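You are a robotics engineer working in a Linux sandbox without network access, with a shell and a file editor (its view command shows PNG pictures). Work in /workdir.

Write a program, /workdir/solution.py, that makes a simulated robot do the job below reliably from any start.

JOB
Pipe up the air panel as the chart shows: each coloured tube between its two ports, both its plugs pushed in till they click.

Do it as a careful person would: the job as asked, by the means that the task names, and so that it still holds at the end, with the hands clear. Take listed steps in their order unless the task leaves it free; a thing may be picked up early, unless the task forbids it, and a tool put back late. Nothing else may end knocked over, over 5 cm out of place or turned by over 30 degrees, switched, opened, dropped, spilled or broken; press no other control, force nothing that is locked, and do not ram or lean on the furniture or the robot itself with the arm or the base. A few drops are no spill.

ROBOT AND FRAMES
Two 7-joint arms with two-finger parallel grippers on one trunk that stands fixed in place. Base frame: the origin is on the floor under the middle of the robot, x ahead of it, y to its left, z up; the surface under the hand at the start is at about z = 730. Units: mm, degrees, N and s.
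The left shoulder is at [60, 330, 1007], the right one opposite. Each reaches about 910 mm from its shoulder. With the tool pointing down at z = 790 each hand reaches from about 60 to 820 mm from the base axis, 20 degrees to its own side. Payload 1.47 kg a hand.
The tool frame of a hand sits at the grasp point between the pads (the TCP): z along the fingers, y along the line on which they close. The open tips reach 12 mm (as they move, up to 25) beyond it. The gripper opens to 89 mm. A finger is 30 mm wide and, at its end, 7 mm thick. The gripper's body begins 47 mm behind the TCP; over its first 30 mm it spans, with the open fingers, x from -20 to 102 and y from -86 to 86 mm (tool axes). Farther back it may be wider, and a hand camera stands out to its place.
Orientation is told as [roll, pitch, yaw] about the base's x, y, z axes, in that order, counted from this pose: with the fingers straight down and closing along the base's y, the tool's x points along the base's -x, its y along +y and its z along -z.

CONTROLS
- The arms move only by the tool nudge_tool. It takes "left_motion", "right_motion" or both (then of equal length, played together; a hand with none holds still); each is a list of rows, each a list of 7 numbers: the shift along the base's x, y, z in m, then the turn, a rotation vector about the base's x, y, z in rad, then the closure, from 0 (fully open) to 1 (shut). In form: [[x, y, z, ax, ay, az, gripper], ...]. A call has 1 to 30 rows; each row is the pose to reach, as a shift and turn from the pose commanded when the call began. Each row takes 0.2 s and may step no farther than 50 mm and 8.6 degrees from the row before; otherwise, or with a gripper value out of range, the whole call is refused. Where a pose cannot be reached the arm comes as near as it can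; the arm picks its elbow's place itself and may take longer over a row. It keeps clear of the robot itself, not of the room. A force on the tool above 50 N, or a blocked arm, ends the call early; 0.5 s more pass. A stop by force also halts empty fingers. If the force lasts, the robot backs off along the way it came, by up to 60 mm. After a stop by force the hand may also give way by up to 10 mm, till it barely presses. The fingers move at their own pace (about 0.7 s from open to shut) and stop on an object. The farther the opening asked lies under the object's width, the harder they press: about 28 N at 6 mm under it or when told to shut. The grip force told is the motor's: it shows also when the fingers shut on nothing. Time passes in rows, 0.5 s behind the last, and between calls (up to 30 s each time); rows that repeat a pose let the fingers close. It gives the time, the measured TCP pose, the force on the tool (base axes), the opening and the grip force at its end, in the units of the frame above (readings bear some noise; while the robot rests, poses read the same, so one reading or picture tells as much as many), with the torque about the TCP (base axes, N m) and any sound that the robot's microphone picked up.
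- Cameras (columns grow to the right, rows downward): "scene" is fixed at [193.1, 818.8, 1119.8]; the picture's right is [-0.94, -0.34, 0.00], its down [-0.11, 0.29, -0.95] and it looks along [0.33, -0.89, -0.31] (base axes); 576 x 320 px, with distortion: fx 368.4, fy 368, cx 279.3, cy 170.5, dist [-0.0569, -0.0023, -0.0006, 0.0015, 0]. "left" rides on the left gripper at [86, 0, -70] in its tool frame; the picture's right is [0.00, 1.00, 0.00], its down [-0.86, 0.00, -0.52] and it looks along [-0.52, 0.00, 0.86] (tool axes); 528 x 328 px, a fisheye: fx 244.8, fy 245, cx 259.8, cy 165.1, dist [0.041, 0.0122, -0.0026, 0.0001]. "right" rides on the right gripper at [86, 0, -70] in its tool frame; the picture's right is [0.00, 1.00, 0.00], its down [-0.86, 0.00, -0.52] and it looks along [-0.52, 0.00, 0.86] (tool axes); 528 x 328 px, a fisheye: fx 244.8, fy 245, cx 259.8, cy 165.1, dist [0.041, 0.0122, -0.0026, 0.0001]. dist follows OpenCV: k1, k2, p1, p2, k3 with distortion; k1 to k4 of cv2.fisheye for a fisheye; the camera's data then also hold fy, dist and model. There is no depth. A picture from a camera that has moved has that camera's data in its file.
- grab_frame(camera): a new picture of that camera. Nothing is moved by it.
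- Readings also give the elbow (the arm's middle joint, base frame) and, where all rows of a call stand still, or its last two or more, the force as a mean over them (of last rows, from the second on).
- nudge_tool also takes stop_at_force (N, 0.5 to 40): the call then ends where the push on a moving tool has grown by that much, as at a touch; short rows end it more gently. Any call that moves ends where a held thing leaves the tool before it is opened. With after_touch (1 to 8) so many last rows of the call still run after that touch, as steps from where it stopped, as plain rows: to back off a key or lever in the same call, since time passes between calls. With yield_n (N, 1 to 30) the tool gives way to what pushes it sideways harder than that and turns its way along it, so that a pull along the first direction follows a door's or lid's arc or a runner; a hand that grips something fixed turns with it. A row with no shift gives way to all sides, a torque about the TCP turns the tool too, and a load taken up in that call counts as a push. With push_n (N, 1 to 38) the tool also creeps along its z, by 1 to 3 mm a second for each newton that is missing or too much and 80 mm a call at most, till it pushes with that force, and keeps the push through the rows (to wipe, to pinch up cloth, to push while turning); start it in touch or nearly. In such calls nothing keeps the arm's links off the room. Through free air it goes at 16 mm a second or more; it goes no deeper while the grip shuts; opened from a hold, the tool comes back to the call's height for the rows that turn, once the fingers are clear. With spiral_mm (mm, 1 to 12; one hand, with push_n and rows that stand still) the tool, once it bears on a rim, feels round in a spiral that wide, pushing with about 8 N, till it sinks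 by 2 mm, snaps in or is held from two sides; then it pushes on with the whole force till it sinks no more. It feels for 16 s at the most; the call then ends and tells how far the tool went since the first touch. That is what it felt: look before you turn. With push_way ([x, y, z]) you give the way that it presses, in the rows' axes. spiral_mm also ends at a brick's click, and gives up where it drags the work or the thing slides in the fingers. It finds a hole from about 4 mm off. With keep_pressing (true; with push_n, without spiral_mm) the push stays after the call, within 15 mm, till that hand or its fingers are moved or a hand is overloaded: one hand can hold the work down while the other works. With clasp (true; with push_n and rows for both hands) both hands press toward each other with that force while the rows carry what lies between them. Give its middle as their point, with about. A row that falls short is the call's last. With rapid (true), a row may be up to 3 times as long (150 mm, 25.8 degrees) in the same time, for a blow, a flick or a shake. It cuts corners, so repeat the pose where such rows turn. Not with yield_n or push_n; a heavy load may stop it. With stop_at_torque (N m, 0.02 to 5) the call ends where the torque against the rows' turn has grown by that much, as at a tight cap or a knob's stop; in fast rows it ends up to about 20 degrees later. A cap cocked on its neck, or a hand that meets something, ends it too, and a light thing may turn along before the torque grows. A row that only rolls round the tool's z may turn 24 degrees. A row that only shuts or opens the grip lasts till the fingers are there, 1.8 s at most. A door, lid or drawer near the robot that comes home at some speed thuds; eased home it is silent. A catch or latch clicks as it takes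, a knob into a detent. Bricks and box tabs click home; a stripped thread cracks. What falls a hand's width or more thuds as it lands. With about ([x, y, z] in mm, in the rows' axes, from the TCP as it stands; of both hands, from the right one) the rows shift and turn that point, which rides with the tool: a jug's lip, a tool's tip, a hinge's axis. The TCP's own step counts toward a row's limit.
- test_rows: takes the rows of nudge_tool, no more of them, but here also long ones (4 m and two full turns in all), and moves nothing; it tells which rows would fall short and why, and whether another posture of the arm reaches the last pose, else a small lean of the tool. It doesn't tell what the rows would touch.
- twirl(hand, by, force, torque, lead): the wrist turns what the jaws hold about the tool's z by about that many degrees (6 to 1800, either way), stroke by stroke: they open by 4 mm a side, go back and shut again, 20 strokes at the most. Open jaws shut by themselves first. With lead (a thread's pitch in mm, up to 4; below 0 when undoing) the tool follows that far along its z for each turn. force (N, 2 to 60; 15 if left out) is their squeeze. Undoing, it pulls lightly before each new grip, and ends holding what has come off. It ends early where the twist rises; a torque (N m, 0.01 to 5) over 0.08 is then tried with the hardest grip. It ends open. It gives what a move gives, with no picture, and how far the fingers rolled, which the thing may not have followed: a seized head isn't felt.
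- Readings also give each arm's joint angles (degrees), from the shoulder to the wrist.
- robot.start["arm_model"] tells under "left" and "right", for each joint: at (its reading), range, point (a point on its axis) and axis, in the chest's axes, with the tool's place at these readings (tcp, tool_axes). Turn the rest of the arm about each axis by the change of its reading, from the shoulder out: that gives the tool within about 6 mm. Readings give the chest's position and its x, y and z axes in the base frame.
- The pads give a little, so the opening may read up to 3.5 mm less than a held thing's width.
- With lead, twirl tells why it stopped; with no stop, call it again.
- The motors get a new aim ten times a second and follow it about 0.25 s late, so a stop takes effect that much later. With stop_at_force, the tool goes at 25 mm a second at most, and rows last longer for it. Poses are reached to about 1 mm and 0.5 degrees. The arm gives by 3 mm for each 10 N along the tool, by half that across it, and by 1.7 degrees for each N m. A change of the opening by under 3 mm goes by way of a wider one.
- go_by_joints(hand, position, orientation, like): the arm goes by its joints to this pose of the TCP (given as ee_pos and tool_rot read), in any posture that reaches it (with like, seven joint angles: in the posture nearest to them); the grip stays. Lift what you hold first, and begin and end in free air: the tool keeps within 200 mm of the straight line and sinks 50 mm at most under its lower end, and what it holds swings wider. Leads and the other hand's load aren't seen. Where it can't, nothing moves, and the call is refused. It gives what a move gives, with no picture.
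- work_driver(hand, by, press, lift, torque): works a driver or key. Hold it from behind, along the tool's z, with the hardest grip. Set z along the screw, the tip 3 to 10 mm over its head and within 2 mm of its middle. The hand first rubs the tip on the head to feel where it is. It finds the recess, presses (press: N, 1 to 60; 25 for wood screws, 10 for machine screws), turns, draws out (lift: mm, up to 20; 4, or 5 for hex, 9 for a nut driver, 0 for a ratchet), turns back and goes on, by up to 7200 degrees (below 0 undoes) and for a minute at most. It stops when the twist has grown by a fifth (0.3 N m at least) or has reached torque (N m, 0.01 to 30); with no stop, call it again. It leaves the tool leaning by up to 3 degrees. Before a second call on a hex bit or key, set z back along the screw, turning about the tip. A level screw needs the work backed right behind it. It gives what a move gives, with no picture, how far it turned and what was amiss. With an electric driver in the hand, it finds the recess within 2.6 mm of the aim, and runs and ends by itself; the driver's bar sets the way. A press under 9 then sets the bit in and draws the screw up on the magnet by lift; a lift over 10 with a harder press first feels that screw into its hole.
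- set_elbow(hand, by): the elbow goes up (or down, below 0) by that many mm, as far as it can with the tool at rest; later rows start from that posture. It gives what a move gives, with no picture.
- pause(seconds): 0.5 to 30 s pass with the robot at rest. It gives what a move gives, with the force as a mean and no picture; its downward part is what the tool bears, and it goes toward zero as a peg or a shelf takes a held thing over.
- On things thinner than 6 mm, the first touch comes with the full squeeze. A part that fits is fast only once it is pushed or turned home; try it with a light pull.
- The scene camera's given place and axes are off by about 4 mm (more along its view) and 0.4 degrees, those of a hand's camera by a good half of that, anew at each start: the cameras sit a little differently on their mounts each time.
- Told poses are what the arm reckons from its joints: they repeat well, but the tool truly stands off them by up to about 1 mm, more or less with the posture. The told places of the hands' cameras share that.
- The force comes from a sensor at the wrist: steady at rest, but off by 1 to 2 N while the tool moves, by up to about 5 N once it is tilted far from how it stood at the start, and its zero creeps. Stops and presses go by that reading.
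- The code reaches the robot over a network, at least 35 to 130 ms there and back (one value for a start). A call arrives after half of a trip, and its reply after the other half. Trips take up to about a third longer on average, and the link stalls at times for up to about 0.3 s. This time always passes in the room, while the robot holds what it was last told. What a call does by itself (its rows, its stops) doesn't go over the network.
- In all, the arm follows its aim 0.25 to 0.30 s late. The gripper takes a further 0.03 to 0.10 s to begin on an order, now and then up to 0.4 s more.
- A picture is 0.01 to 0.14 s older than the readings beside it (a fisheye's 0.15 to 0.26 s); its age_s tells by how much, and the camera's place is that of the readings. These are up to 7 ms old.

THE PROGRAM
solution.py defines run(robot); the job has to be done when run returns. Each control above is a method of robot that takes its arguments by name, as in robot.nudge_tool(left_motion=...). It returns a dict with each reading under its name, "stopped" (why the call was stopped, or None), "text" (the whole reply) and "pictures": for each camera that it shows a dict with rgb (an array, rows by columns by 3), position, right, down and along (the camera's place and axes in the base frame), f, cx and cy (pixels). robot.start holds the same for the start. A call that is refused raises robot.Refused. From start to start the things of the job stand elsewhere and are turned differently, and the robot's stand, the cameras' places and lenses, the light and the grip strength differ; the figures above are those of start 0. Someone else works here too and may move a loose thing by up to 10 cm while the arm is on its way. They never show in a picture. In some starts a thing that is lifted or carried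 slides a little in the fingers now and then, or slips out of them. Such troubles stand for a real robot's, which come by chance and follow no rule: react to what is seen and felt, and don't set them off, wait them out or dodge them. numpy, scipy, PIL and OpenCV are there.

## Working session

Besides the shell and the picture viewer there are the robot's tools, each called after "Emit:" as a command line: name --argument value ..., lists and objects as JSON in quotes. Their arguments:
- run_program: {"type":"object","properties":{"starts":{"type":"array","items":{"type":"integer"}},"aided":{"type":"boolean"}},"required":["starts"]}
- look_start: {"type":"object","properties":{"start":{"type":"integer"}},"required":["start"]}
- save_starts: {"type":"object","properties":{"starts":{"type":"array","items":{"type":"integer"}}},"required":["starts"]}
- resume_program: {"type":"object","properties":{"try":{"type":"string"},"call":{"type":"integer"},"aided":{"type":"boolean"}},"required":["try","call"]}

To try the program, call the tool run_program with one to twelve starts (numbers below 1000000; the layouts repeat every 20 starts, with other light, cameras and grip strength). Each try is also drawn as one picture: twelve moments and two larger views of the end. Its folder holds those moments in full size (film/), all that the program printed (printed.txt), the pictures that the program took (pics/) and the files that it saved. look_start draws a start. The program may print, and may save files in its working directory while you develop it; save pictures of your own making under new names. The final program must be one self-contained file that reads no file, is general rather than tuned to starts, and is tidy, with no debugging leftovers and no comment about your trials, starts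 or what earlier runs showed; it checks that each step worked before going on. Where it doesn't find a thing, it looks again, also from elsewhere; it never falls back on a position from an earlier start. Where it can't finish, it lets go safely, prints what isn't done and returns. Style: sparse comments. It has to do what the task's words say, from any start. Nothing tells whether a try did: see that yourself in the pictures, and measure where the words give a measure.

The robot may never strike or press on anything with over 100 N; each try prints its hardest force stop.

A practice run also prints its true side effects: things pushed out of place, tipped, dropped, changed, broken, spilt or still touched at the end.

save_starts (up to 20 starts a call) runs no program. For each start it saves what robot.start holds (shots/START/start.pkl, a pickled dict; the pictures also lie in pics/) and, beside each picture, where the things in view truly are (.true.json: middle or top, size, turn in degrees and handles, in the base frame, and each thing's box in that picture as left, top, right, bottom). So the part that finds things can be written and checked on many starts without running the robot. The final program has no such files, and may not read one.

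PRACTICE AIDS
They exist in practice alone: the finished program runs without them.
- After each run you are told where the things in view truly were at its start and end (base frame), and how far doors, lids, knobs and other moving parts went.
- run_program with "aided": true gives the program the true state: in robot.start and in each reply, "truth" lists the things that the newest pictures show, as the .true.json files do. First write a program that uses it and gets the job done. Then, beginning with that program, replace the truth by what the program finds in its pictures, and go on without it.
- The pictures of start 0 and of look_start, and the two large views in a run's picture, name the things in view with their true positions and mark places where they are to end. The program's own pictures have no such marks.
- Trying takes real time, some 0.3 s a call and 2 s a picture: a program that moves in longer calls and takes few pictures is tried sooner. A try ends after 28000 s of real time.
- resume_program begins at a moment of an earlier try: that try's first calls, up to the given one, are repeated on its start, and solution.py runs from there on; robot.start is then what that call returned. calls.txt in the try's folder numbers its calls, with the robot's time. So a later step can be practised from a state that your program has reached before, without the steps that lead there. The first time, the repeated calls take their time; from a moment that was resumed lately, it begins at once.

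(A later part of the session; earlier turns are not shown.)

```bash
cd /workdir && cat src/f_job.py
```

```text
# ---------------------------------------------------------------- the job

GRIP_AT = -6.0  # where along a plug the fingers take it
GRIP_DEPTH = 20.0  # a held plug's axis lies so far beyond the TCP
FINGER_LENGTH = 25.0
NARROW = 22.0  # finger opening among the tubes
CARRY_HEIGHT = 68.0
STANDOFF = 24.0  # of a plug's tip from the face, where it is lined up
TRAVEL = TIP - SHOULDER_AT
SLACK = 370.0  # a tube's plugs are never taken farther apart
GIVE = 0.45  # mm that the arm yields for each N of push
GUARD = 4.0


def footprint(points, pose):
    """How far points lie outside what the narrow fingers sweep on their way down to a pose."""
    q = (points - pose.pos) @ np.array([unit(pose.yaw), unit(pose.yaw + 90), UP]).T
    half = NARROW / 2 + np.interp(q[:, 2] + FINGER_LENGTH, [14, 18, 40, 55], [7, 13, 13, 30])
    return np.maximum(np.abs(q[:, 0]) - 15, np.abs(q[:, 1]) - half)


class Job:
    def __init__(self, robot):
        self.rig = Rig(robot)
        self.panel, self.wiring = None, None
        self.seated, self.loose, self.tubes = {}, {}, {}
        self.survey = None
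        self.setbacks = []

    # ---- looking

    def survey_poses(self, shift=0.0):
        outer = {h: Pose(self.panel.place(150 + shift, 320 * SIDE[h] + shift, 270), 0, 20) for h in HANDS}
        inner = {h: Pose(self.panel.place(230 - shift, 120 * SIDE[h] + shift, 240), 0, -10) for h in HANDS}
        return {"left": outer["left"], "right": inner["right"]}, {"left": inner["left"], "right": outer["right"]}

    def look_from(self, stations):
        views = []
        for poses in stations:
            self.rig.grip = dict.fromkeys(HANDS, 0.0)
            self.rig.move_both({hand: [pose] for hand, pose in poses.items()})
            views += [self.rig.look(hand) for hand in poses]
        return views

    def locate_panel(self):
        rig = self.rig
        for hand in HANDS:
            rig.set_posture(hand, Pose(np.array([380.0, 200.0 * SIDE[hand], 1000.0]), 0, -20),
                            [42, -41, -13, 151, -23, 54, -138])
        views = [View(rig.robot.start["pictures"][h], h, rig.robot.start[h + "_ee_pos"]) for h in HANDS]
        views += [rig.snap(hand) for hand in HANDS]
        for x, y, pitch in ((400, 50, -35), (330, -50, -25), (420, 150, -20)):
            rig.move_both({h: [Pose(np.array([x, y + 200.0 * SIDE[h], 900.0]), 0, pitch)] for h in HANDS})
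            views += [rig.snap(hand) for hand in HANDS]
            rig.calibrate(views)
            found = adjust(find_panel(views), views, rig.mounts)
            if found:
                self.panel = found[0]
                views += self.look_from(self.survey_poses())
                rig.calibrate(views)
                self.panel, rig.mounts = adjust(self.panel, views, rig.mounts) or found
                return True
        return False

    def read_wiring(self):
        for hand, gap, offset, height in (("left", 70, 60, 235), ("right", 70, -40, 235), ("left", 30, 160, 260),
                                          ("right", 140, -120, 220), ("left", 140, 0, 260)):
            self.park({hand: [Pose(self.panel.place(gap, offset, height), 0, -48)]})
            self.wiring = read_chart(self.rig.look(hand), self.panel)
            if self.wiring:
                return True
        return False

    def park(self, busy=()):
        """Takes the hands out of the way, but for those with a path of their own."""
        paths = {h: [Pose(np.array([380.0, 390.0 * SIDE[h], 980.0]), 0, -10)] for h in HANDS}
        self.rig.grip = dict.fromkeys(HANDS, 0.0)
        return self.rig.move_both({**paths, **dict(busy)})

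    def seat_pose(self, colour, k):
        return Plug(colour, self.panel.port(k) - SHOULDER_AT * self.panel.inward, self.panel.yaw)

    def take_stock(self):
        """Finds every plug, in its port or loose, and the run of each tube."""
        views, corner = [], self.panel.origin[:2]
        for shift in (0.0, 45.0, -45.0):
            views += self.look_from(self.survey_poses(shift))
            self.survey = Survey(views, self.panel, corner + [-400, -640], corner + [10, 620])
            for colour, ports in self.wiring.items():
                ends = [self.seat_pose(colour, k) for k in ports if k in self.seated]
                self.loose[colour] = self.survey.plugs(colour, 2 - len(ends), [p.centre for p in ends])
                ends += self.loose[colour]
                self.tubes[colour] = (ends, self.survey.trace(*ends)) if len(ends) == 2 else None
            if all(self.tubes.values()):
                break
        self.park()

    def things(self, but=None):
        """Points along all tubes and round all plugs, without one plug and its tube's first bit."""
        points = []
        for ends, run in filter(None, self.tubes.values()):
            points.append(run if but not in ends else run[np.linalg.norm(run - but.at(TAIL), axis=1) > 12])
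            for plug in ends:
                if plug is not but:
                    points += [[plug.at(s) + side * unit(plug.heading + 90) for s in np.arange(TAIL, TIP + 1, 4)]
                               for side in (-4.5, 4.5)]
        return np.concatenate(points) if points else np.zeros((1, 3))

    # ---- planning

    def grasp_pose(self, plug, yaw):
        facing = math.cos(math.radians(yaw - plug.heading))
        pose = Pose(plug.at(GRIP_AT), yaw, -float(np.clip(plug.rise, -25, 25)) * facing)
        pose.pos = pose.pos + pose.rot.apply(GRIP_DEPTH * UP)
        lowest = pose.pos[2] + pose.rot.apply([[-15, 0, -FINGER_LENGTH], [15, 0, -FINGER_LENGTH]])[:, 2].min()
        return pose.shifted(max(self.panel.table + 1.2 - lowest, 0) * UP)

    def port_pose(self, k, gap, height=PORT_HEIGHT):
        return Pose(self.panel.place(gap + TIP - GRIP_AT, PORT_OFFSETS[k], height + GRIP_DEPTH), self.panel.yaw)

    def clears_panel(self, pose):
        fingers = [[x, y, -FINGER_LENGTH] for x in (-15, 15) for y in (-18, 18)]
        body = [[x, y, 50] for x in (20, -105) for y in (-55, 55)]
        return all(self.panel.gap(p) > least or not PORT_OFFSETS[-1] - 75 < self.panel.offset(p) < PORT_OFFSETS[0] + 45
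                   for corners, least in ((fingers, 16), (body, -8)) for p in pose.pos + pose.rot.apply(corners))

    def carry_path(self, grasp, end):
        height = self.panel.table + CARRY_HEIGHT + GRIP_DEPTH
        lifted = grasp.shifted(max(height - grasp.pos[2], 10) * UP)
        over = end.shifted((height - end.pos[2]) * UP)
        between = [lifted.toward(over, share) for share in (0.2, 0.8)]
        between = [p.shifted(min(self.panel.gap(p.pos) - 90, 0) * self.panel.inward) for p in between]
        return [lifted, *between, over, end]

    def assignments(self):
        """Each loose plug with its port, so that no tube gets a twist, and its heading without a twist."""
        for colour, ports in self.wiring.items():
            plugs, free = self.loose[colour], [k for k in ports if k not in self.seated]
            if len(plugs) == 2:
                a, b = plugs
                if np.cross(a.axis + b.axis, a.centre - b.centre)[2] + 0.5 * (a.centre - b.centre)[1] < 0:
                    plugs = [b, a]
            elif len(plugs) < len(free):
                free.sort(key=lambda k: min((np.linalg.norm(p.centre - self.panel.port(k)) for p in plugs), default=0))
            for plug, k in zip(plugs, free):
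                outward = 45 if k == ports[0] else -45
                yield plug, k, outward + wrap(plug.heading - outward)

    def room(self, plug, pose):
        return footprint(self.things(plug), pose).min()

    def troubles(self, plug):
        return sum(colour == plug.colour and np.linalg.norm(at - plug.centre) < 25 for colour, at in self.setbacks)

    def urgency(self, plug, k):
        """Lower is sooner: begun tubes first, then short moves, a tube's leading plug before the other."""
        ports = self.wiring[plug.colour]
        if any(p in self.seated for p in ports):
            return -1000.0
        travel = PORT_OFFSETS[list(ports)].mean() - np.mean([self.panel.offset(p.centre) for p in self.loose[plug.colour]])
        leads = (travel > 0) == (k == ports[0])
        return abs(travel) + (0 if leads else 2000)

    def hands_for(self, point):
        return sorted(HANDS, key=lambda hand: np.linalg.norm(point[:2] - SHOULDER[hand]))

    def plan(self):
        """The next thing to do, as a function and its arguments."""
        jobs = sorted(self.assignments(), key=lambda job: self.urgency(*job[:2]) + 1500 * self.troubles(job[0]))
        for plug, k, yaw in jobs:
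            grasp = self.grasp_pose(plug, yaw)
            if self.room(plug, grasp) > 2 and self.clears_panel(grasp) and self.troubles(plug) % 3 != 2:
                path = [grasp.shifted(70 * UP), grasp, *self.carry_path(grasp, self.port_pose(k, STANDOFF)),
                        self.port_pose(k, -TRAVEL - 6)]
                for hand in self.hands_for((plug.centre + self.panel.port(k)) / 2):
                    if self.rig.can_reach(hand, path):
                        return self.install, hand, plug, yaw, k
                step = self.plan_relay(plug, k, yaw)
            else:
                step = self.plan_drag(plug, k, yaw)
            if step:
                return step
        return None

    def spots(self, plug, k, hand):
        """Clear places to lay a plug, best first, from which a hand can take it to its port."""
        things = self.things(plug)
        own = self.tubes[plug.colour]
        if own:
            things = things[np.linalg.norm(things[:, None] - own[1][::3], axis=-1).min(1) > 6]
        mates = [self.panel.port(p) for p in self.wiring[plug.colour] if p in self.seated]
        takers = [h for h in HANDS if np.linalg.norm(self.port_pose(k, -TRAVEL).pos[:2] - SHOULDER[h]) < 700] or HANDS
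        rated = []
        for gap in np.arange(90, TABLE_DEPTH - 49, 20):
            for offset in np.arange(-460, 461, 20):
                spot = Pose(self.panel.place(gap, offset, BODY_RADIUS + GRIP_DEPTH), self.panel.yaw)
                reach = {h: np.linalg.norm(spot.pos[:2] - SHOULDER[h]) for h in HANDS}
                if reach[hand] > 690 or min(reach[h] for h in takers) > 660:
                    continue
                if any(np.linalg.norm(mate - spot.pos) > SLACK for mate in mates):
                    continue
                room = min(footprint(things, spot.shifted(s * self.panel.inward)).min() for s in (-20, 15))
                cost = 12 * max(22 - room, 0) + 0.3 * abs(offset - PORT_OFFSETS[k])
                rated.append((cost + 0.15 * np.linalg.norm(spot.pos - plug.centre), spot))
        return [spot for _, spot in sorted(rated, key=lambda pair: pair[0])]

    def plan_relay(self, plug, k, yaw):
        for flip in (0, 180):
            for hand in self.hands_for(plug.centre):
                grasp = self.grasp_pose(plug, yaw + flip * SIDE[hand])
                if not self.clears_panel(grasp) or not self.rig.can_reach(hand, [grasp.shifted(70 * UP), grasp]):
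                    continue
                ends = [Pose(spot.pos, spot.yaw + flip * SIDE[hand]) for spot in self.spots(plug, k, hand)]
                for end in [end for end in ends if self.clears_panel(end)][:12:3]:
                    if self.rig.can_reach(hand, [grasp.shifted(70 * UP), grasp, *self.carry_path(grasp, end)]):
                        return self.relay, hand, plug, grasp.yaw, end
        return None

    def plan_drag(self, plug, k, yaw):
        return None

    # ---- handling

    def look_closely(self, hand, plug, yaw):
        """The plug's pose from near by, or None if it is no longer there."""
        hover = self.grasp_pose(plug, yaw).shifted(75 * UP)
        aside = hover.shifted(15 * UP + 45 * unit(yaw) + 60 * unit(yaw + 90 * SIDE[hand]))
        aside = Pose(aside.pos + min(self.panel.gap(aside.pos) - 30, 0) * self.panel.inward, yaw, 12)
        views = []
        for path in ([aside.shifted(50 * UP), aside], [hover]):
            self.rig.move(hand, *path, width=89)
            views.append(self.rig.look(hand))
        seen = fit_plug(views, plug.colour, plug.centre, self.panel.table, [plug.heading, plug.heading + 180])
        if seen is None or seen.score < 0.5 or np.linalg.norm(seen.centre - plug.centre) > 12:
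            return None
        return seen if abs(wrap(seen.heading - plug.heading)) < 25 else None

    def withdraw(self, hand):
        """Lets go and rises clear of the tubes and the panel."""
        rig = self.rig
        rig.set_grip(hand, NARROW + 2)
        here = rig.pose(hand)
        risen = here.shifted(max(self.panel.table + 150 - here.pos[2], 0) * UP)
        rig.move(hand, risen, stride=20)
        away = risen.shifted(60 * UP + min(self.panel.gap(risen.pos) - 120, 0) * self.panel.inward)
        rig.move(hand, Pose(away.pos, 0, 0), width=89)

    def pick(self, hand, plug, yaw):
        """Takes a plug; gives its pose in the hand's own upright axes, or None."""
        rig = self.rig
        seen = self.look_closely(hand, plug, yaw)
        if seen is None:
            return None
        grasp = self.grasp_pose(seen, yaw + wrap(seen.heading - plug.heading))
        rig.move(hand, grasp.shifted(62 * UP), width=NARROW)
        rig.move(hand, grasp, stop_at_force=GUARD)
        if np.linalg.norm(rig.pos(hand) - grasp.pos) > 3.5:
            return None
        back = rig.rot(hand).inv()
        centre, axis = back.apply(seen.centre - rig.pos(hand)), back.apply(seen.axis)
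        rig.set_grip(hand, 0)
        if not 11 < rig.width(hand) < 14.5:
            return None
        return Plug(plug.colour, centre * [1, 0, 1], 0 if axis[0] > 0 else 180, math.degrees(math.asin(axis[2])))

    def carry(self, hand, end):
        rig = self.rig
        arrived = rig.move(hand, *self.carry_path(rig.pose(hand), end), stop_at_force=GUARD)
        return arrived and rig.width(hand) > 10

    def lay_down(self, hand):
        rig = self.rig
        if rig.width(hand) > 2:
            here = rig.pose(hand)
            pos = here.pos + min(self.panel.gap(here.pos) - 75, 0) * self.panel.inward
            low = Pose(np.r_[pos[:2], self.panel.table + BODY_RADIUS + GRIP_DEPTH + 1], here.yaw)
            rig.move(hand, Pose(pos, here.yaw, here.pitch), low, stop_at_force=GUARD)

    def sight(self, hand, held, k):
        """From one picture: the held plug's pose in the hand, and the port's place."""
        rig = self.rig
        view = rig.look(hand)
        rot, tcp = rig.rot(hand), rig.pos(hand)
        ring = find_ring(view, self.panel, self.panel.port(k), 5.0)
        port = self.panel.port(k)
        if ring is not None:
            ray = (ring - view.pos) / np.linalg.norm(ring - view.pos)
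            port = view.pos + ray * ((port - view.pos) @ ray)
        view.mount(*rig.mounts[hand])
        view.pos, view.axes = rot.inv().apply(view.pos - tcp), rot.inv().apply(view.axes)
        return fit_held(view, held), port, view

    def insert(self, hand, held, k):
        rig, inward = self.rig, self.panel.inward
        held, port, view = self.sight(hand, held, k)
        if held is None:
            return False
        tip = held.at(TIP)
        for attempt in range(3):
            aim = Pose(port - 5 * inward, self.panel.yaw, float(np.clip(held.rise, -15, 4)))
            aim.pos = aim.pos - aim.rot.apply(tip)
            rig.move(hand, aim, stride=10)
            rig.move(hand, aim)
            if attempt < 2:
                rig.nudge(hand, (5 + TRAVEL + 9) * inward, count=13, stop_at_force=14)
            else:
                rig.nudge(hand, 4 * inward)
                rig.nudge(hand, np.zeros(3), push_n=18, push_way=inward.tolist(), spiral_mm=6)
            clicked = "snap" in (rig.reply.get("heard") or "")
            depth = (rig.pos(hand) + rig.rot(hand).apply(tip) - port) @ inward
            push = -rig.force(hand) @ inward
            rig.nudge(hand, -GIVE * max(push - 2, 0) * inward)
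            if clicked:
                return True
            rig.nudge(hand, -(max(depth, 0) + 6) * inward, count=4)
            if depth < 6:
                tip = view.pos + (tip - view.pos) * (1 - depth / (tip - view.pos)[0])
        return False

    def install(self, hand, plug, yaw, k):
        held = self.pick(hand, plug, yaw)
        done = held is not None and self.carry(hand, self.port_pose(k, STANDOFF)) and self.insert(hand, held, k)
        if done:
            self.seated[k] = plug.colour
        elif held is not None:
            self.lay_down(hand)
        self.withdraw(hand)
        return done

    def relay(self, hand, plug, yaw, end):
        held = self.pick(hand, plug, yaw)
        done = held is not None and self.carry(hand, end)
        if held is not None and not done:
            self.lay_down(hand)
        self.withdraw(hand)
        return done

    def work(self):
        if not self.locate_panel():
            print("Not done: the panel's ports were not found.")
            return
        if not self.read_wiring():
            print("Not done: the chart could not be read.")
            return
        for _ in range(24):
            self.take_stock()
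            step = self.plan()
            if step is None:
                break
            action, hand, plug, *rest = step
            if not action(hand, plug, *rest):
                self.setbacks.append((plug.colour, plug.centre))
        for colour, ports in self.wiring.items():
            for k in ports:
                if k not in self.seated:
                    print(f"Not done: the {colour} tube is not in port {PORT_NAMES[k]}.")
```

```bash
cd /workdir && cat runs/008_start0/log.txt | cut -c1-260 | head -230; cat devlib.py tops.py
```

```text
    #1 t=1 l [379.9, 199.6, 999.9] [0.1, -20.1, 0.0] F [0.7, 0.9, 0.9] w 88.8 j7 -137.6  
    #2 t=3 r [379.9, -200.1, 1000.1] [0.0, -19.9, 0.2] F [-0.1, -0.8, 0.0] w 88.8 j7 -138.0  
  locate_panel -> True 
  read_wiring -> True 
SURVEY 1 call 22 views 4 seated [] len [445, 281, 415, 417, 414]
PLAN new right <black [ 549.2 -154.5  736.4] h34 r-0 s0.85> 33.9 8
    #24 t=32 r [604.0, -183.1, 846.1] [0.0, 12.0, 34.1] F [-0.2, -0.1, -0.1] w 88.8 j7 -166.1  
    #26 t=33 r [543.2, -157.2, 831.9] [0.1, 0.2, 33.8] F [-0.1, -0.7, 0.3] w 88.8 j7 -153.8  
  look_closely -> <black [ 549.4 -153.3  736.4] h33 r-0 s0.84> true [551.0, -152.0, 736.0] h34 tilt90
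    #28 t=35 r [545.2, -157.1, 818.4] [0.1, -0.1, 33.2] F [-0.1, -0.3, 0.0] w 21.6 j7 -152.8  
    #29 t=38 r [544.7, -156.8, 756.3] [0.1, -0.1, 33.2] F [0.0, -0.1, 0.1] w 21.6 j7 -150.7  
    #30 t=39 r [544.7, -156.8, 756.3] [0.1, -0.1, 33.2] F [0.2, -0.2, 0.3] w 12.8 j7 -150.7  
  pick -> <black [  5.8   0.  -19.9] h0 r-0 s0.00> 
    #31 t=46 r [579.6, -192.0, 794.7] [-0.1, 0.2, -0.1] F [-0.2, -0.3, 0.0] w 12.8 j7 -126.1  
  carry -> True 
  sight -> <black [  5.6   0.  -19.7] h0 r3 s0.92> [ 634.3 -190.6  775.4]  
    #33 t=48 r [600.3, -190.3, 794.9] [-0.3, 2.3, -0.1] F [-0.4, 0.0, 0.0] w 12.8 j7 -129.3  
    #34 t=49 r [601.4, -190.1, 796.1] [0.2, 2.5, -0.1] F [-0.5, -0.4, -0.3] w 12.8 j7 -129.7  
    #35 t=51 r [614.9, -190.2, 795.8] [0.3, 2.6, -0.1] F [4.0, 2.1, -2.2] w 12.8 j7 -131.1  stopped in row 10 (right hand): the force on the tool changed by as much as was asked; the commanded pose now lies on the row's line, as far along as 
    #36 t=52 r [614.9, -190.2, 795.8] [0.3, 2.6, -0.1] F [3.4, 1.6, -1.4] w 12.8 j7 -131.1  
    #37 t=54 r [597.4, -190.9, 795.9] [0.1, 2.8, -0.1] F [-0.4, 0.1, 0.0] w 12.8 j7 -129.4  
    #38 t=55 r [600.7, -190.6, 795.7] [0.3, 2.3, -0.1] F [-0.5, -0.2, -0.5] w 12.8 j7 -129.5  
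    #39 t=56 r [600.6, -190.6, 794.7] [-0.4, 2.6, -0.2] F [-0.2, -0.2, -0.2] w 12.8 j7 -129.4  
    #40 t=59 r [616.8, -190.1, 794.8] [-0.3, 2.8, 0.0] F [0.0, 0.1, -1.2] w 12.8 j7 -131.3 snap stopped in row 13 (right hand): the force on the tool changed by as much as was asked; the commanded pose now lies on the row's line, as far along as 
    #41 t=60 r [616.8, -190.1, 794.8] [-0.3, 2.8, 0.0] F [0.1, 0.0, -0.2] w 12.8 j7 -131.3  
  insert -> True 
    #42 t=61 r [616.7, -190.2, 794.9] [-0.2, 2.3, 0.0] F [-0.3, -0.4, 0.3] w 24.4 j7 -131.1  
    #43 t=63 r [616.7, -190.7, 879.8] [-0.2, 2.3, 0.0] F [-0.1, -0.6, -0.1] w 24.4 j7 -133.4  
    #44 t=64 r [513.7, -189.6, 940.3] [0.2, 0.2, -0.2] F [-0.2, -0.6, 0.0] w 88.8 j7 -126.0  
  install -> True 
SURVEY 2 call 51 views 4 seated [8] len [450, 284, 416, 419, 418]
PLAN new right <black [499.5 -78.5 736.4] h33 r0 s0.83> 33.0 7
    #53 t=77 r [563.9, -106.8, 846.3] [0.2, 11.9, 33.0] F [-0.5, 0.1, 0.4] w 88.8 j7 -155.6  
    #55 t=78 r [494.7, -82.5, 831.1] [-0.2, 0.1, 32.9] F [-0.4, -0.5, -0.1] w 88.8 j7 -141.4  
  look_closely -> <black [499.6 -77.1 736.5] h33 r0 s0.85> true [502.0, -76.0, 737.0] h33 tilt90
    #57 t=80 r [494.7, -80.3, 818.4] [-0.1, 0.2, 33.4] F [-0.4, -0.3, 0.3] w 22.4 j7 -141.4  
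    #58 t=83 r [494.5, -80.1, 756.7] [0.3, -0.2, 33.4] F [-0.1, -0.2, 0.4] w 22.4 j7 -139.4  
    #59 t=84 r [494.4, -80.1, 756.7] [0.3, -0.2, 33.4] F [-0.3, 0.0, 0.2] w 12.8 j7 -139.4  
  pick -> <black [  5.8  -0.  -20.2] h0 r-0 s0.00> 
    #60 t=93 r [580.4, -122.2, 795.3] [-0.1, -0.1, -0.1] F [-0.1, -0.4, 0.0] w 12.8 j7 -120.5  
  carry -> True 
  sight -> <black [  5.9   0.  -20. ] h0 r2 s0.93> [ 634.2 -120.6  775. ]  
    #62 t=94 r [600.0, -120.6, 795.5] [-0.1, 2.6, 0.0] F [-0.3, -0.4, -0.2] w 12.8 j7 -124.5  
    #63 t=95 r [600.0, -120.5, 795.4] [-0.1, 2.5, 0.0] F [-0.5, -0.3, -0.2] w 12.8 j7 -124.4  
    #64 t=98 r [615.1, -120.2, 795.5] [0.0, 2.2, -0.1] F [4.4, 1.1, -1.8] w 12.8 j7 -125.9 snap stopped in row 10 (right hand): the force on the tool changed by as much as was asked; the commanded pose now lies on the row's line, as far along as 
    #65 t=98 r [615.0, -120.3, 795.4] [0.1, 2.0, 0.0] F [3.2, 2.0, -1.8] w 12.8 j7 -125.8  
  insert -> True 
    #66 t=100 r [615.0, -120.2, 795.4] [0.1, 2.0, -0.1] F [-0.7, -0.1, 0.1] w 24.4 j7 -125.8  
    #67 t=102 r [612.6, -120.6, 879.6] [0.0, 2.4, -0.1] F [-0.3, -0.5, 0.0] w 24.4 j7 -127.8  
    #68 t=104 r [513.8, -119.9, 939.8] [-0.1, -0.2, 0.0] F [-0.5, -0.6, 0.2] w 88.8 j7 -119.0  
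  install -> True 
SURVEY 3 call 75 views 4 seated [7, 8] len [446, 275, 415, 418, 418]
PLAN new left <blue [545.5  59.8 736.5] h-3 r0 s0.89> -2.7 0
    #77 t=116 l [587.8, 117.1, 845.8] [-0.1, 11.9, -3.0] F [-0.6, -0.2, -0.4] w 88.8 j7 -133.4  
    #79 t=117 l [538.9, 59.9, 831.5] [0.0, 0.1, -2.5] F [0.3, -0.5, -0.1] w 88.8 j7 -117.4  
  look_closely -> <blue [545.6  60.7 736.5] h-2 r-0 s0.95> true [547.0, 61.0, 736.0] h-2 tilt90
    #81 t=118 l [540.0, 61.2, 818.6] [0.3, -0.2, -2.4] F [0.2, 0.0, -0.1] w 22.4 j7 -116.7  
    #82 t=122 l [539.5, 61.2, 756.7] [-0.4, 0.1, -2.4] F [0.1, -0.3, 0.0] w 22.4 j7 -114.8  
    #83 t=123 l [539.5, 61.3, 756.5] [-0.4, 0.1, -2.3] F [0.0, -0.1, 0.3] w 12.8 j7 -114.8  
  pick -> <blue [  6.2  -0.  -20.2] h0 r0 s0.00> 
    #84 t=138 l [580.6, 327.4, 794.6] [0.3, 0.3, 0.2] F [0.1, 0.1, 0.0] w 12.8 j7 -139.9  
  carry -> True 
  sight -> <blue [  6.2  -0.2 -20.3] h0 r-1 s0.90> [634.7 328.4 774.7]  
    #86 t=140 l [599.4, 329.0, 795.3] [-0.1, -0.6, 0.0] F [0.0, -0.6, 0.2] w 12.8 j7 -141.4  
    #87 t=141 l [599.5, 329.0, 795.5] [-0.1, -0.6, 0.0] F [-0.2, -0.1, -0.2] w 12.8 j7 -141.3  
    #88 t=144 l [616.5, 329.3, 794.5] [-0.1, -0.4, -0.3] F [-0.7, -0.2, -1.2] w 12.8 j7 -143.0 snap stopped in row 13 (left hand): the force on the tool changed by as much as was asked; the commanded pose now lies on the row's line, as far along as t
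    #89 t=145 l [616.4, 329.1, 794.4] [0.1, -0.7, -0.2] F [-1.1, 1.2, 0.0] w 12.8 j7 -142.5  
  insert -> True 
    #90 t=146 l [617.2, 328.5, 794.8] [0.2, -0.7, -0.2] F [0.2, 0.2, 0.2] w 23.6 j7 -142.5  
    #91 t=148 l [617.0, 329.0, 880.5] [-0.3, -0.8, -0.2] F [0.0, 0.1, 0.0] w 23.6 j7 -145.7  
    #92 t=149 l [515.0, 328.1, 939.4] [0.2, 0.1, -0.1] F [0.3, -0.2, 0.1] w 88.8 j7 -143.1  
  install -> True 
SURVEY 4 call 99 views 4 seated [0, 7, 8] len [444, 278, 416, 420, 418]
PLAN new left <blue [541.4 -17.6 736.5] h-50 r-0 s0.89> -50.4 3
    #101 t=163 l [589.4, 19.9, 901.5] [-0.2, 10.5, -46.8] F [-0.1, 0.2, -0.5] w 88.8 j7 -168.1  
    #103 t=164 l [537.5, -12.9, 832.5] [0.3, -0.1, -50.0] F [0.4, 0.2, -0.2] w 88.8 j7 -156.3  
  look_closely -> <blue [541.3 -15.7 736.4] h-50 r-0 s0.90> true [542.0, -17.0, 737.0] h-50 tilt90
    #105 t=166 l [537.4, -11.8, 818.1] [-0.4, 0.2, -50.5] F [0.1, -0.2, -0.1] w 21.6 j7 -157.1  
    #106 t=169 l [537.3, -10.1, 756.2] [0.1, 0.1, -50.0] F [0.4, -0.2, 0.3] w 21.6 j7 -155.4  
    #107 t=170 l [537.3, -10.1, 756.3] [0.1, 0.1, -50.0] F [0.7, 0.0, 0.3] w 12.8 j7 -155.4  
  pick -> <blue [  6.9  -0.  -19.7] h0 r0 s0.00> 
    #108 t=178 l [580.3, 42.9, 795.3] [0.2, -0.1, -0.4] F [0.3, -0.1, -0.3] w 12.8 j7 -114.1  
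  carry -> True 
  sight -> <blue [  7.5   0.3 -19.9] h0 r-1 s0.87> [634.7  44.2 775.3]  
    #110 t=179 l [598.0, 43.8, 794.9] [-0.1, -0.7, 0.1] F [-0.2, 0.1, -0.4] w 12.8 j7 -115.6  
    #111 t=180 l [598.1, 43.9, 795.1] [-0.1, -0.7, 0.1] F [0.1, 0.2, -0.2] w 12.8 j7 -115.6  
    #112 t=183 l [615.1, 44.2, 794.5] [0.0, -0.4, 0.0] F [-0.9, 1.4, -0.4] w 12.8 j7 -118.4 snap stopped in row 13 (left hand): the force on the tool changed by as much as was asked; the commanded pose now lies on the row's line, as far along as t
    #113 t=184 l [615.0, 44.2, 794.4] [0.1, -0.7, 0.0] F [0.7, 0.3, -2.3] w 12.8 j7 -118.1  
  insert -> True 
    #114 t=186 l [615.3, 43.9, 794.9] [0.1, -0.7, 0.0] F [0.1, 0.5, 0.1] w 24.4 j7 -118.2  
    #115 t=188 l [615.0, 43.6, 880.2] [0.1, -0.8, 0.0] F [0.4, 0.3, -0.3] w 24.4 j7 -120.0  
    #116 t=189 l [514.7, 44.3, 940.3] [-0.1, -0.2, 0.0] F [0.2, 0.1, 0.0] w 88.8 j7 -109.0  
  install -> True 
SURVEY 5 call 123 views 4 seated [0, 3, 7, 8] len [449, 295, 418, 420, 419]
  odd <green [566.7 124.4 737.5] h22 r-8 s0.81> true [568.0, 126.0, 738.0] h23 tilt84
PLAN new left <yellow [440.6 265.9 736.5] h7 r0 s0.90> 7.3 4
    #125 t=201 l [471.6, 330.5, 846.2] [0.1, 12.1, 7.2] F [0.2, -0.4, -0.5] w 88.8 j7 -123.5  
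    #127 t=202 l [434.9, 264.9, 831.6] [-0.3, 0.3, 7.3] F [0.4, 0.1, -0.5] w 88.8 j7 -110.2  
  look_closely -> <yellow [440.8 266.2 736.5] h8 r0 s0.96> true [442.0, 267.0, 736.0] h8 tilt90
    #129 t=203 l [435.4, 265.3, 818.9] [0.0, -0.1, 7.3] F [0.8, 0.0, 0.5] w 21.6 j7 -109.9  
    #130 t=207 l [434.9, 265.4, 756.1] [0.0, -0.1, 7.3] F [0.2, 0.1, -0.1] w 21.6 j7 -109.5  
    #131 t=208 l [434.8, 265.4, 756.2] [0.0, -0.1, 7.8] F [0.4, 0.4, 0.0] w 12.8 j7 -109.0  
  pick -> <yellow [  6.    0.  -19.6] h0 r-0 s0.00> 
    #132 t=224 l [580.2, -2.2, 794.8] [0.1, -0.1, -0.1] F [0.4, 0.2, -0.1] w 12.8 j7 -111.6  
  carry -> True 
  sight -> <yellow [  6.4   0.1 -19.4] h0 r0 s0.89> [634.2  -1.4 774.7]  
    #134 t=226 l [599.2, -1.4, 793.8] [0.1, 0.1, -0.2] F [0.2, 0.2, -0.4] w 12.8 j7 -114.7  
    #135 t=227 l [599.3, -1.3, 794.6] [0.1, 0.1, -0.2] F [0.1, 0.3, -0.2] w 12.8 j7 -114.7  
    #136 t=230 l [616.8, -0.6, 794.2] [0.1, 0.4, -0.1] F [-0.8, 0.5, -0.3] w 12.8 j7 -117.8 snap stopped in row 13 (left hand): the force on the tool changed by as much as was asked; the commanded pose now lies on the row's line, as far along as t
    #137 t=231 l [616.8, -0.6, 794.2] [0.1, 0.4, -0.1] F [-0.7, 0.9, 0.0] w 12.8 j7 -117.8  
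  insert -> True 
    #138 t=232 l [617.0, -1.0, 794.3] [0.1, 0.4, -0.1] F [0.0, 0.0, 0.0] w 24.4 j7 -117.8  
    #139 t=234 l [617.2, -0.9, 880.1] [-0.1, 0.3, -0.1] F [0.4, -0.2, 0.0] w 24.4 j7 -119.3  
    #140 t=235 l [514.1, -0.8, 940.3] [-0.2, -0.3, 0.0] F [0.3, 0.2, -0.2] w 88.8 j7 -105.0  
  install -> True 
SURVEY 6 call 147 views 4 seated [0, 3, 4, 7, 8] len [446, 419, 417, 421, 419]
  odd <green [566.7 124.5 737.5] h23 r-8 s0.78> true [568.0, 126.0, 738.0] h23 tilt83
  odd <green [589.3  35.8 736.5] h22 r-0 s0.63> true [591.0, 38.0, 737.0] h22 tilt90
PLAN new left <yellow [429.4 332.4 736.5] h91 r-0 s0.89> 90.7 2
    #149 t=250 l [368.7, 370.3, 846.2] [0.2, 12.2, 90.7] F [0.5, -0.3, 0.1] w 88.8 j7 -48.9  
    #151 t=251 l [429.2, 326.3, 831.7] [-0.1, -0.2, 90.8] F [0.6, 0.5, 0.0] w 88.8 j7 -35.3  
  look_closely -> <yellow [430.5 332.7 736.5] h91 r-0 s0.96> true [430.0, 335.0, 737.0] h91 tilt90
    #153 t=252 l [431.1, 326.9, 818.6] [0.0, -0.1, 90.8] F [0.1, 0.0, 0.2] w 21.6 j7 -35.5  
    #154 t=256 l [430.6, 326.4, 756.2] [0.1, 0.0, 90.3] F [0.3, 0.2, 0.0] w 21.6 j7 -35.5  
    #155 t=257 l [430.7, 326.5, 756.2] [0.0, 0.0, 90.3] F [0.5, 0.2, 0.3] w 12.8 j7 -35.5  
  pick -> <yellow [  6.3   0.  -19.7] h0 r-0 s0.00> 
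    #156 t=271 l [580.0, 137.6, 795.1] [0.0, 0.2, -0.1] F [0.1, -0.1, -0.1] w 12.8 j7 -117.5  
  carry -> True 
  sight -> <yellow [  7.4  -0.5 -19.3] h0 r1 s0.82> [634.4 138.  774.7]  
    #158 t=272 l [598.4, 139.2, 793.7] [0.0, 0.3, -0.1] F [0.3, 0.3, -0.4] w 12.8 j7 -119.8  
    #159 t=273 l [598.8, 138.3, 793.8] [-0.1, 0.8, -0.1] F [0.1, -0.3, -0.1] w 12.8 j7 -120.1  
    #160 t=276 l [615.5, 139.2, 794.6] [0.0, 0.9, 0.1] F [4.2, -0.8, -0.7] w 12.8 j7 -122.1 snap stopped in row 11 (left hand): the force on the tool changed by as much as was asked; the commanded pose now lies on the row's line, as far along as t
    #161 t=277 l [615.4, 139.1, 794.5] [0.0, 0.7, 0.3] F [3.7, -0.8, -0.8] w 12.8 j7 -121.9  
  insert -> True 
    #162 t=278 l [613.5, 138.4, 794.6] [0.0, 0.7, -0.2] F [0.3, 0.2, -0.1] w 24.4 j7 -122.1  
    #163 t=280 l [613.1, 138.5, 879.7] [0.0, 0.7, -0.2] F [0.1, -0.1, -0.2] w 24.4 j7 -123.0  
    #164 t=282 l [514.2, 138.8, 940.2] [0.1, -0.1, 0.3] F [0.1, 0.1, -0.4] w 88.8 j7 -111.4  
  install -> True 
SURVEY 7 call 171 views 4 seated [0, 2, 3, 4, 7, 8] len [440, 418, 420, 419, 116]
  odd <green [569.3 125.1 736.5] h23 r-0 s0.63> true [568.0, 127.0, 738.0] h23 tilt83
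  odd <green [589.8  35.1 736.5] h23 r-0 s0.62> true [591.0, 38.0, 737.0] h22 tilt90
      test right right hand would fall short: row 5, 6, 7 (row 5: joint 1 at its end (1 is at the shoulder); short by 18.0 mm and 1.0 degrees; another posture of the arm reaches the last pose)
      test right right hand would fall short: row 6, 7 (row 6: joint 1 at its end (1 is at the shoulder); short by 104.0 mm and 4.0 degrees; another posture of the arm reaches the last pose)
      test right right hand would fall short: row 5, 6, 7 (row 5: joint 1 at its end (1 is at the shoulder); short by 33.0 mm and 1.0 degrees; another posture of the arm reaches the last pose)
      test right right hand would fall short: row 6, 7 (row 6: joint 1 at its end (1 is at the shoulder); short by 61.0 mm and 2.0 degrees; another posture of the arm reaches the last pose)
PLAN new right <red [ 589.2 -372.2  736.5] h22 r0 s0.88> 22.5 5
    #178 t=294 r [604.1, -412.9, 846.3] [-0.2, 12.1, 22.2] F [-0.4, -0.1, 0.1] w 88.8 j7 -173.7  
    #180 t=296 r [583.6, -374.2, 830.8] [0.1, 0.1, 22.6] F [-0.2, -0.3, 0.2] w 88.8 j7 -165.9  
  look_closely -> <red [ 589.1 -370.2  736.5] h22 r0 s0.92> true [591.0, -369.0, 736.0] h23 tilt90
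    #182 t=297 r [583.2, -371.9, 818.7] [0.2, -0.3, 22.3] F [-0.4, -0.2, 0.0] w 22.4 j7 -165.0  
    #183 t=301 r [583.8, -373.2, 756.8] [-0.2, 0.2, 22.3] F [-0.5, -0.1, 0.0] w 22.4 j7 -163.5  
    #184 t=302 r [583.8, -373.1, 756.9] [-0.2, 0.2, 22.3] F [-0.7, 0.1, 0.2] w 12.8 j7 -163.5  
  pick -> <red [  6.1   0.  -20.3] h0 r0 s0.00> 
    #185 t=320 r [580.2, -42.1, 795.6] [0.0, 0.0, 0.0] F [-0.2, -0.2, 0.0] w 12.8 j7 -115.3  
  carry -> True 
  sight -> <red [  6.7   0.1 -20.1] h0 r1 s0.94> [634.6 -40.9 775.4]  
    #187 t=322 r [598.8, -41.5, 795.3] [0.3, 0.6, 0.0] F [-0.4, -0.1, 0.0] w 12.8 j7 -118.2  
    #188 t=322 r [599.6, -40.2, 795.4] [-0.4, 0.9, -0.5] F [-0.2, -0.2, -0.1] w 12.8 j7 -117.9  
    #189 t=325 r [615.4, -40.2, 795.2] [-0.3, 0.9, -0.4] F [5.9, 2.8, -2.3] w 12.8 j7 -120.2 snap stopped in row 11 (right hand): the force on the tool changed by as much as was asked; the commanded pose now lies on the row's line, as far along as 
    #190 t=326 r [615.3, -40.3, 795.1] [-0.1, 0.6, -0.4] F [6.2, 2.9, -2.0] w 12.8 j7 -120.0  
  insert -> True 
    #191 t=328 r [615.3, -40.3, 795.1] [-0.1, 0.6, -0.4] F [-0.2, -0.3, 0.0] w 24.4 j7 -120.0  
    #192 t=330 r [612.7, -40.8, 880.4] [-0.1, 0.9, -0.4] F [-0.2, 0.1, -0.2] w 24.4 j7 -121.9  
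    #193 t=331 r [514.1, -39.8, 940.2] [0.2, 0.0, 0.2] F [-0.2, 0.0, -0.3] w 88.8 j7 -112.0  
  install -> True 
SURVEY 8 call 200 views 4 seated [0, 2, 3, 4, 5, 7, 8] len [421, 418, 420, 420, 417]
  odd <green [568.9 125.5 737. ] h24 r-7 s0.67> true [568.0, 127.0, 738.0] h23 tilt83
  odd <green [590.3  35.4 736.5] h22 r-0 s0.63> true [591.0, 38.0, 737.0] h22 tilt90
PLAN new right <red [ 561.9 -265.9  736.5] h-26 r0 s0.91> -25.6 ([404.8 238.2 756.5] y-0 p0)
    #203 t=344 r [571.4, -337.3, 846.1] [0.5, 12.0, -25.4] F [-0.1, 0.1, -0.2] w 88.8 j7 -117.6  
    #205 t=345 r [556.1, -262.1, 831.5] [-0.2, 0.1, -25.9] F [-0.6, -0.1, 0.3] w 88.8 j7 -102.1  
  look_closely -> <red [ 561.4 -263.6  736.4] h-26 r-0 s0.95> true [563.0, -264.0, 737.0] h154 tilt90
    #207 t=346 r [556.4, -261.5, 818.9] [0.2, -0.1, -25.9] F [0.0, 0.1, -0.1] w 21.6 j7 -101.5  
    #208 t=350 r [555.8, -261.0, 756.0] [-0.2, 0.2, -26.0] F [-0.4, -0.1, 0.0] w 21.6 j7 -100.3  
    #209 t=351 r [555.7, -261.0, 755.9] [-0.2, 0.2, -26.0] F [-0.1, 0.2, -0.1] w 12.8 j7 -100.3  
  pick -> <red [  6.2   0.  -19.6] h0 r0 s0.00> 
    #210 t=370 r [442.6, 115.0, 818.2] [0.0, 0.0, -6.7] F [0.0, -0.5, 0.0] w 12.8 j7 -85.0  
  carry -> False 
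    #211 t=373 r [443.0, 114.9, 759.5] [0.0, 0.0, -6.8] F [0.0, -0.2, 1.1] w 12.8 j7 -84.6  stopped in row 4 (right hand): the force on the tool changed by as much as was asked; the commanded pose now lies on the row's line, as far along as t
    #212 t=375 r [443.0, 114.8, 759.6] [0.0, 0.0, -6.8] F [0.2, 0.0, 0.3] w 24.4 j7 -84.6  
    #213 t=376 r [444.5, 113.7, 836.6] [0.0, -0.1, -7.2] F [-0.5, 0.3, 0.0] w 24.4 j7 -85.9  
    #214 t=377 r [445.3, 113.5, 861.3] [0.1, 0.3, -5.8] F [-0.2, -0.2, 0.4] w 88.8 j7 -88.5  
  relay -> False 
SURVEY 9 call 221 views 4 seated [0, 2, 3, 4, 5, 7, 8] len [246, 420, 419, 420, 419]
  odd <red [443.8 131.1 737.4] h63 r-9 s0.87> true [444.0, 133.0, 738.0] h236 tilt80
  odd <green [569.7 126.4 736.5] h22 r-0 s0.67> true [569.0, 127.0, 737.0] h21 tilt85
  odd <green [589.5  35.1 736.5] h22 r-0 s0.63> true [591.0, 38.0, 737.0] h22 tilt90
PLAN None
END real 783 s
import json,glob,pickle,sys,time
ns={}
for f in sorted(glob.glob('/workdir/src/[a-y]_*.py')): exec(compile(open(f).read(),f,'exec'),globals())
np.set_printoptions(precision=2,suppress=True,linewidth=170)
def loadv(f,hand,tcp):
    p=json.load(open(f[:-4]+'.json')); p['rgb']=cv2.imread(f)[...,::-1].copy(); v=View(p,hand,tcp); v.file=f; return v
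def truth0(s):
    T={}
    for c in ('scene','left','right'):
        for t in json.load(open(f'/workdir/shots/{s%20}/pics/000_{c}.true.json'))['things']:
            if 'plug' in t['name']: T[(t['name'].split()[0],tuple(t['centre']))]=t['yaw']+90
    return [(k[0],np.array(k[1]),y) for k,y in T.items()]
class Dummy: start={}
def startup7(d):
    meta=pickle.load(open(d+'/views.pkl','rb')); fs=sorted(f for f in glob.glob(d+'/pics/*.png') if 'scene' not in f)
    vs=[loadv(f,m['hand'],m['tcp']) for f,m in zip(fs,meta)]
    rig=Rig(Dummy); rig.calibrate(vs[:10]); p=find_panel(vs[:6]); p,rig.mounts=adjust(p,vs[:10],rig.mounts)
    for v in vs: rig.prepare(v)
    return rig,p,vs
BGR={'red':(0,0,255),'blue':(255,0,0),'green':(0,160,0),'yellow':(0,200,230),'black':(0,0,0)}
def top(sv,plugs=(),paths=(),z=2):
    im=np.full((*sv.line.shape[1:],3),255,np.float32)
    for k,c in enumerate(COLOURS):
        a=np.clip(sv.line[k]*1.3,0,1)[...,None]; im=im*(1-a)+a*np.array(BGR[c])
    im=cv2.resize(im.astype(np.uint8),None,fx=z,fy=z,interpolation=cv2.INTER_LINEAR)
    px=lambda p:(int((p[1]-sv.low[1])/sv.CELL*z+z/2),int((p[0]-sv.low[0])/sv.CELL*z+z/2))
    for P in paths:
        for p in P[::4]: cv2.circle(im,px(p),1,(255,0,255) if p[2]<sv.panel.table+12 else (255,255,0),-1)
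    for p in plugs:
        cv2.arrowedLine(im,px(p.at(-24)),px(p.at(34)),(255,0,255),1,tipLength=.15)
    for k in range(10): cv2.circle(im,px(sv.panel.port(k)-3*sv.panel.inward),3,(0,100,200),-1)
    return im[::-1,::-1].copy()
import sys,glob,cv2,numpy as np
fs=sorted(glob.glob(sys.argv[1]+'/top*.png'))
if len(sys.argv)>2: fs=[f for f in fs if int(sys.argv[2])<=int(f[-6:-4])<=int(sys.argv[3])]
ims=[cv2.copyMakeBorder(cv2.imread(f),1,1,1,1,0) for f in fs]
while len(ims)%2: ims.append(ims[0]*0+255)
cv2.imwrite('v/a.png',np.vstack([np.hstack(ims[i:i+2]) for i in range(0,len(ims),2)]))
```

```bash
cd /workdir && python tops.py runs/008_start0 && ls runs/008_start0 runs/008_start0/film && ls shots
```

```text
runs/008_start0:
calls.txt
film
film.png
log.txt
pics
printed.txt
rec.pkl
solution.py
top01.png
top02.png
top03.png
top04.png
top05.png
top06.png
top07.png
top08.png
top09.png

runs/008_start0/film:
00_0s.png
01_21s.png
02_46s.png
03_64s.png
04_93s.png
05_113s.png
06_146s.png
07_178s.png
08_224s.png
09_271s.png
10_320s.png
11_387s.png
0
1
10
11
12
13
14
15
16
17
18
19
2
3
4
5
6
7
8
9
```

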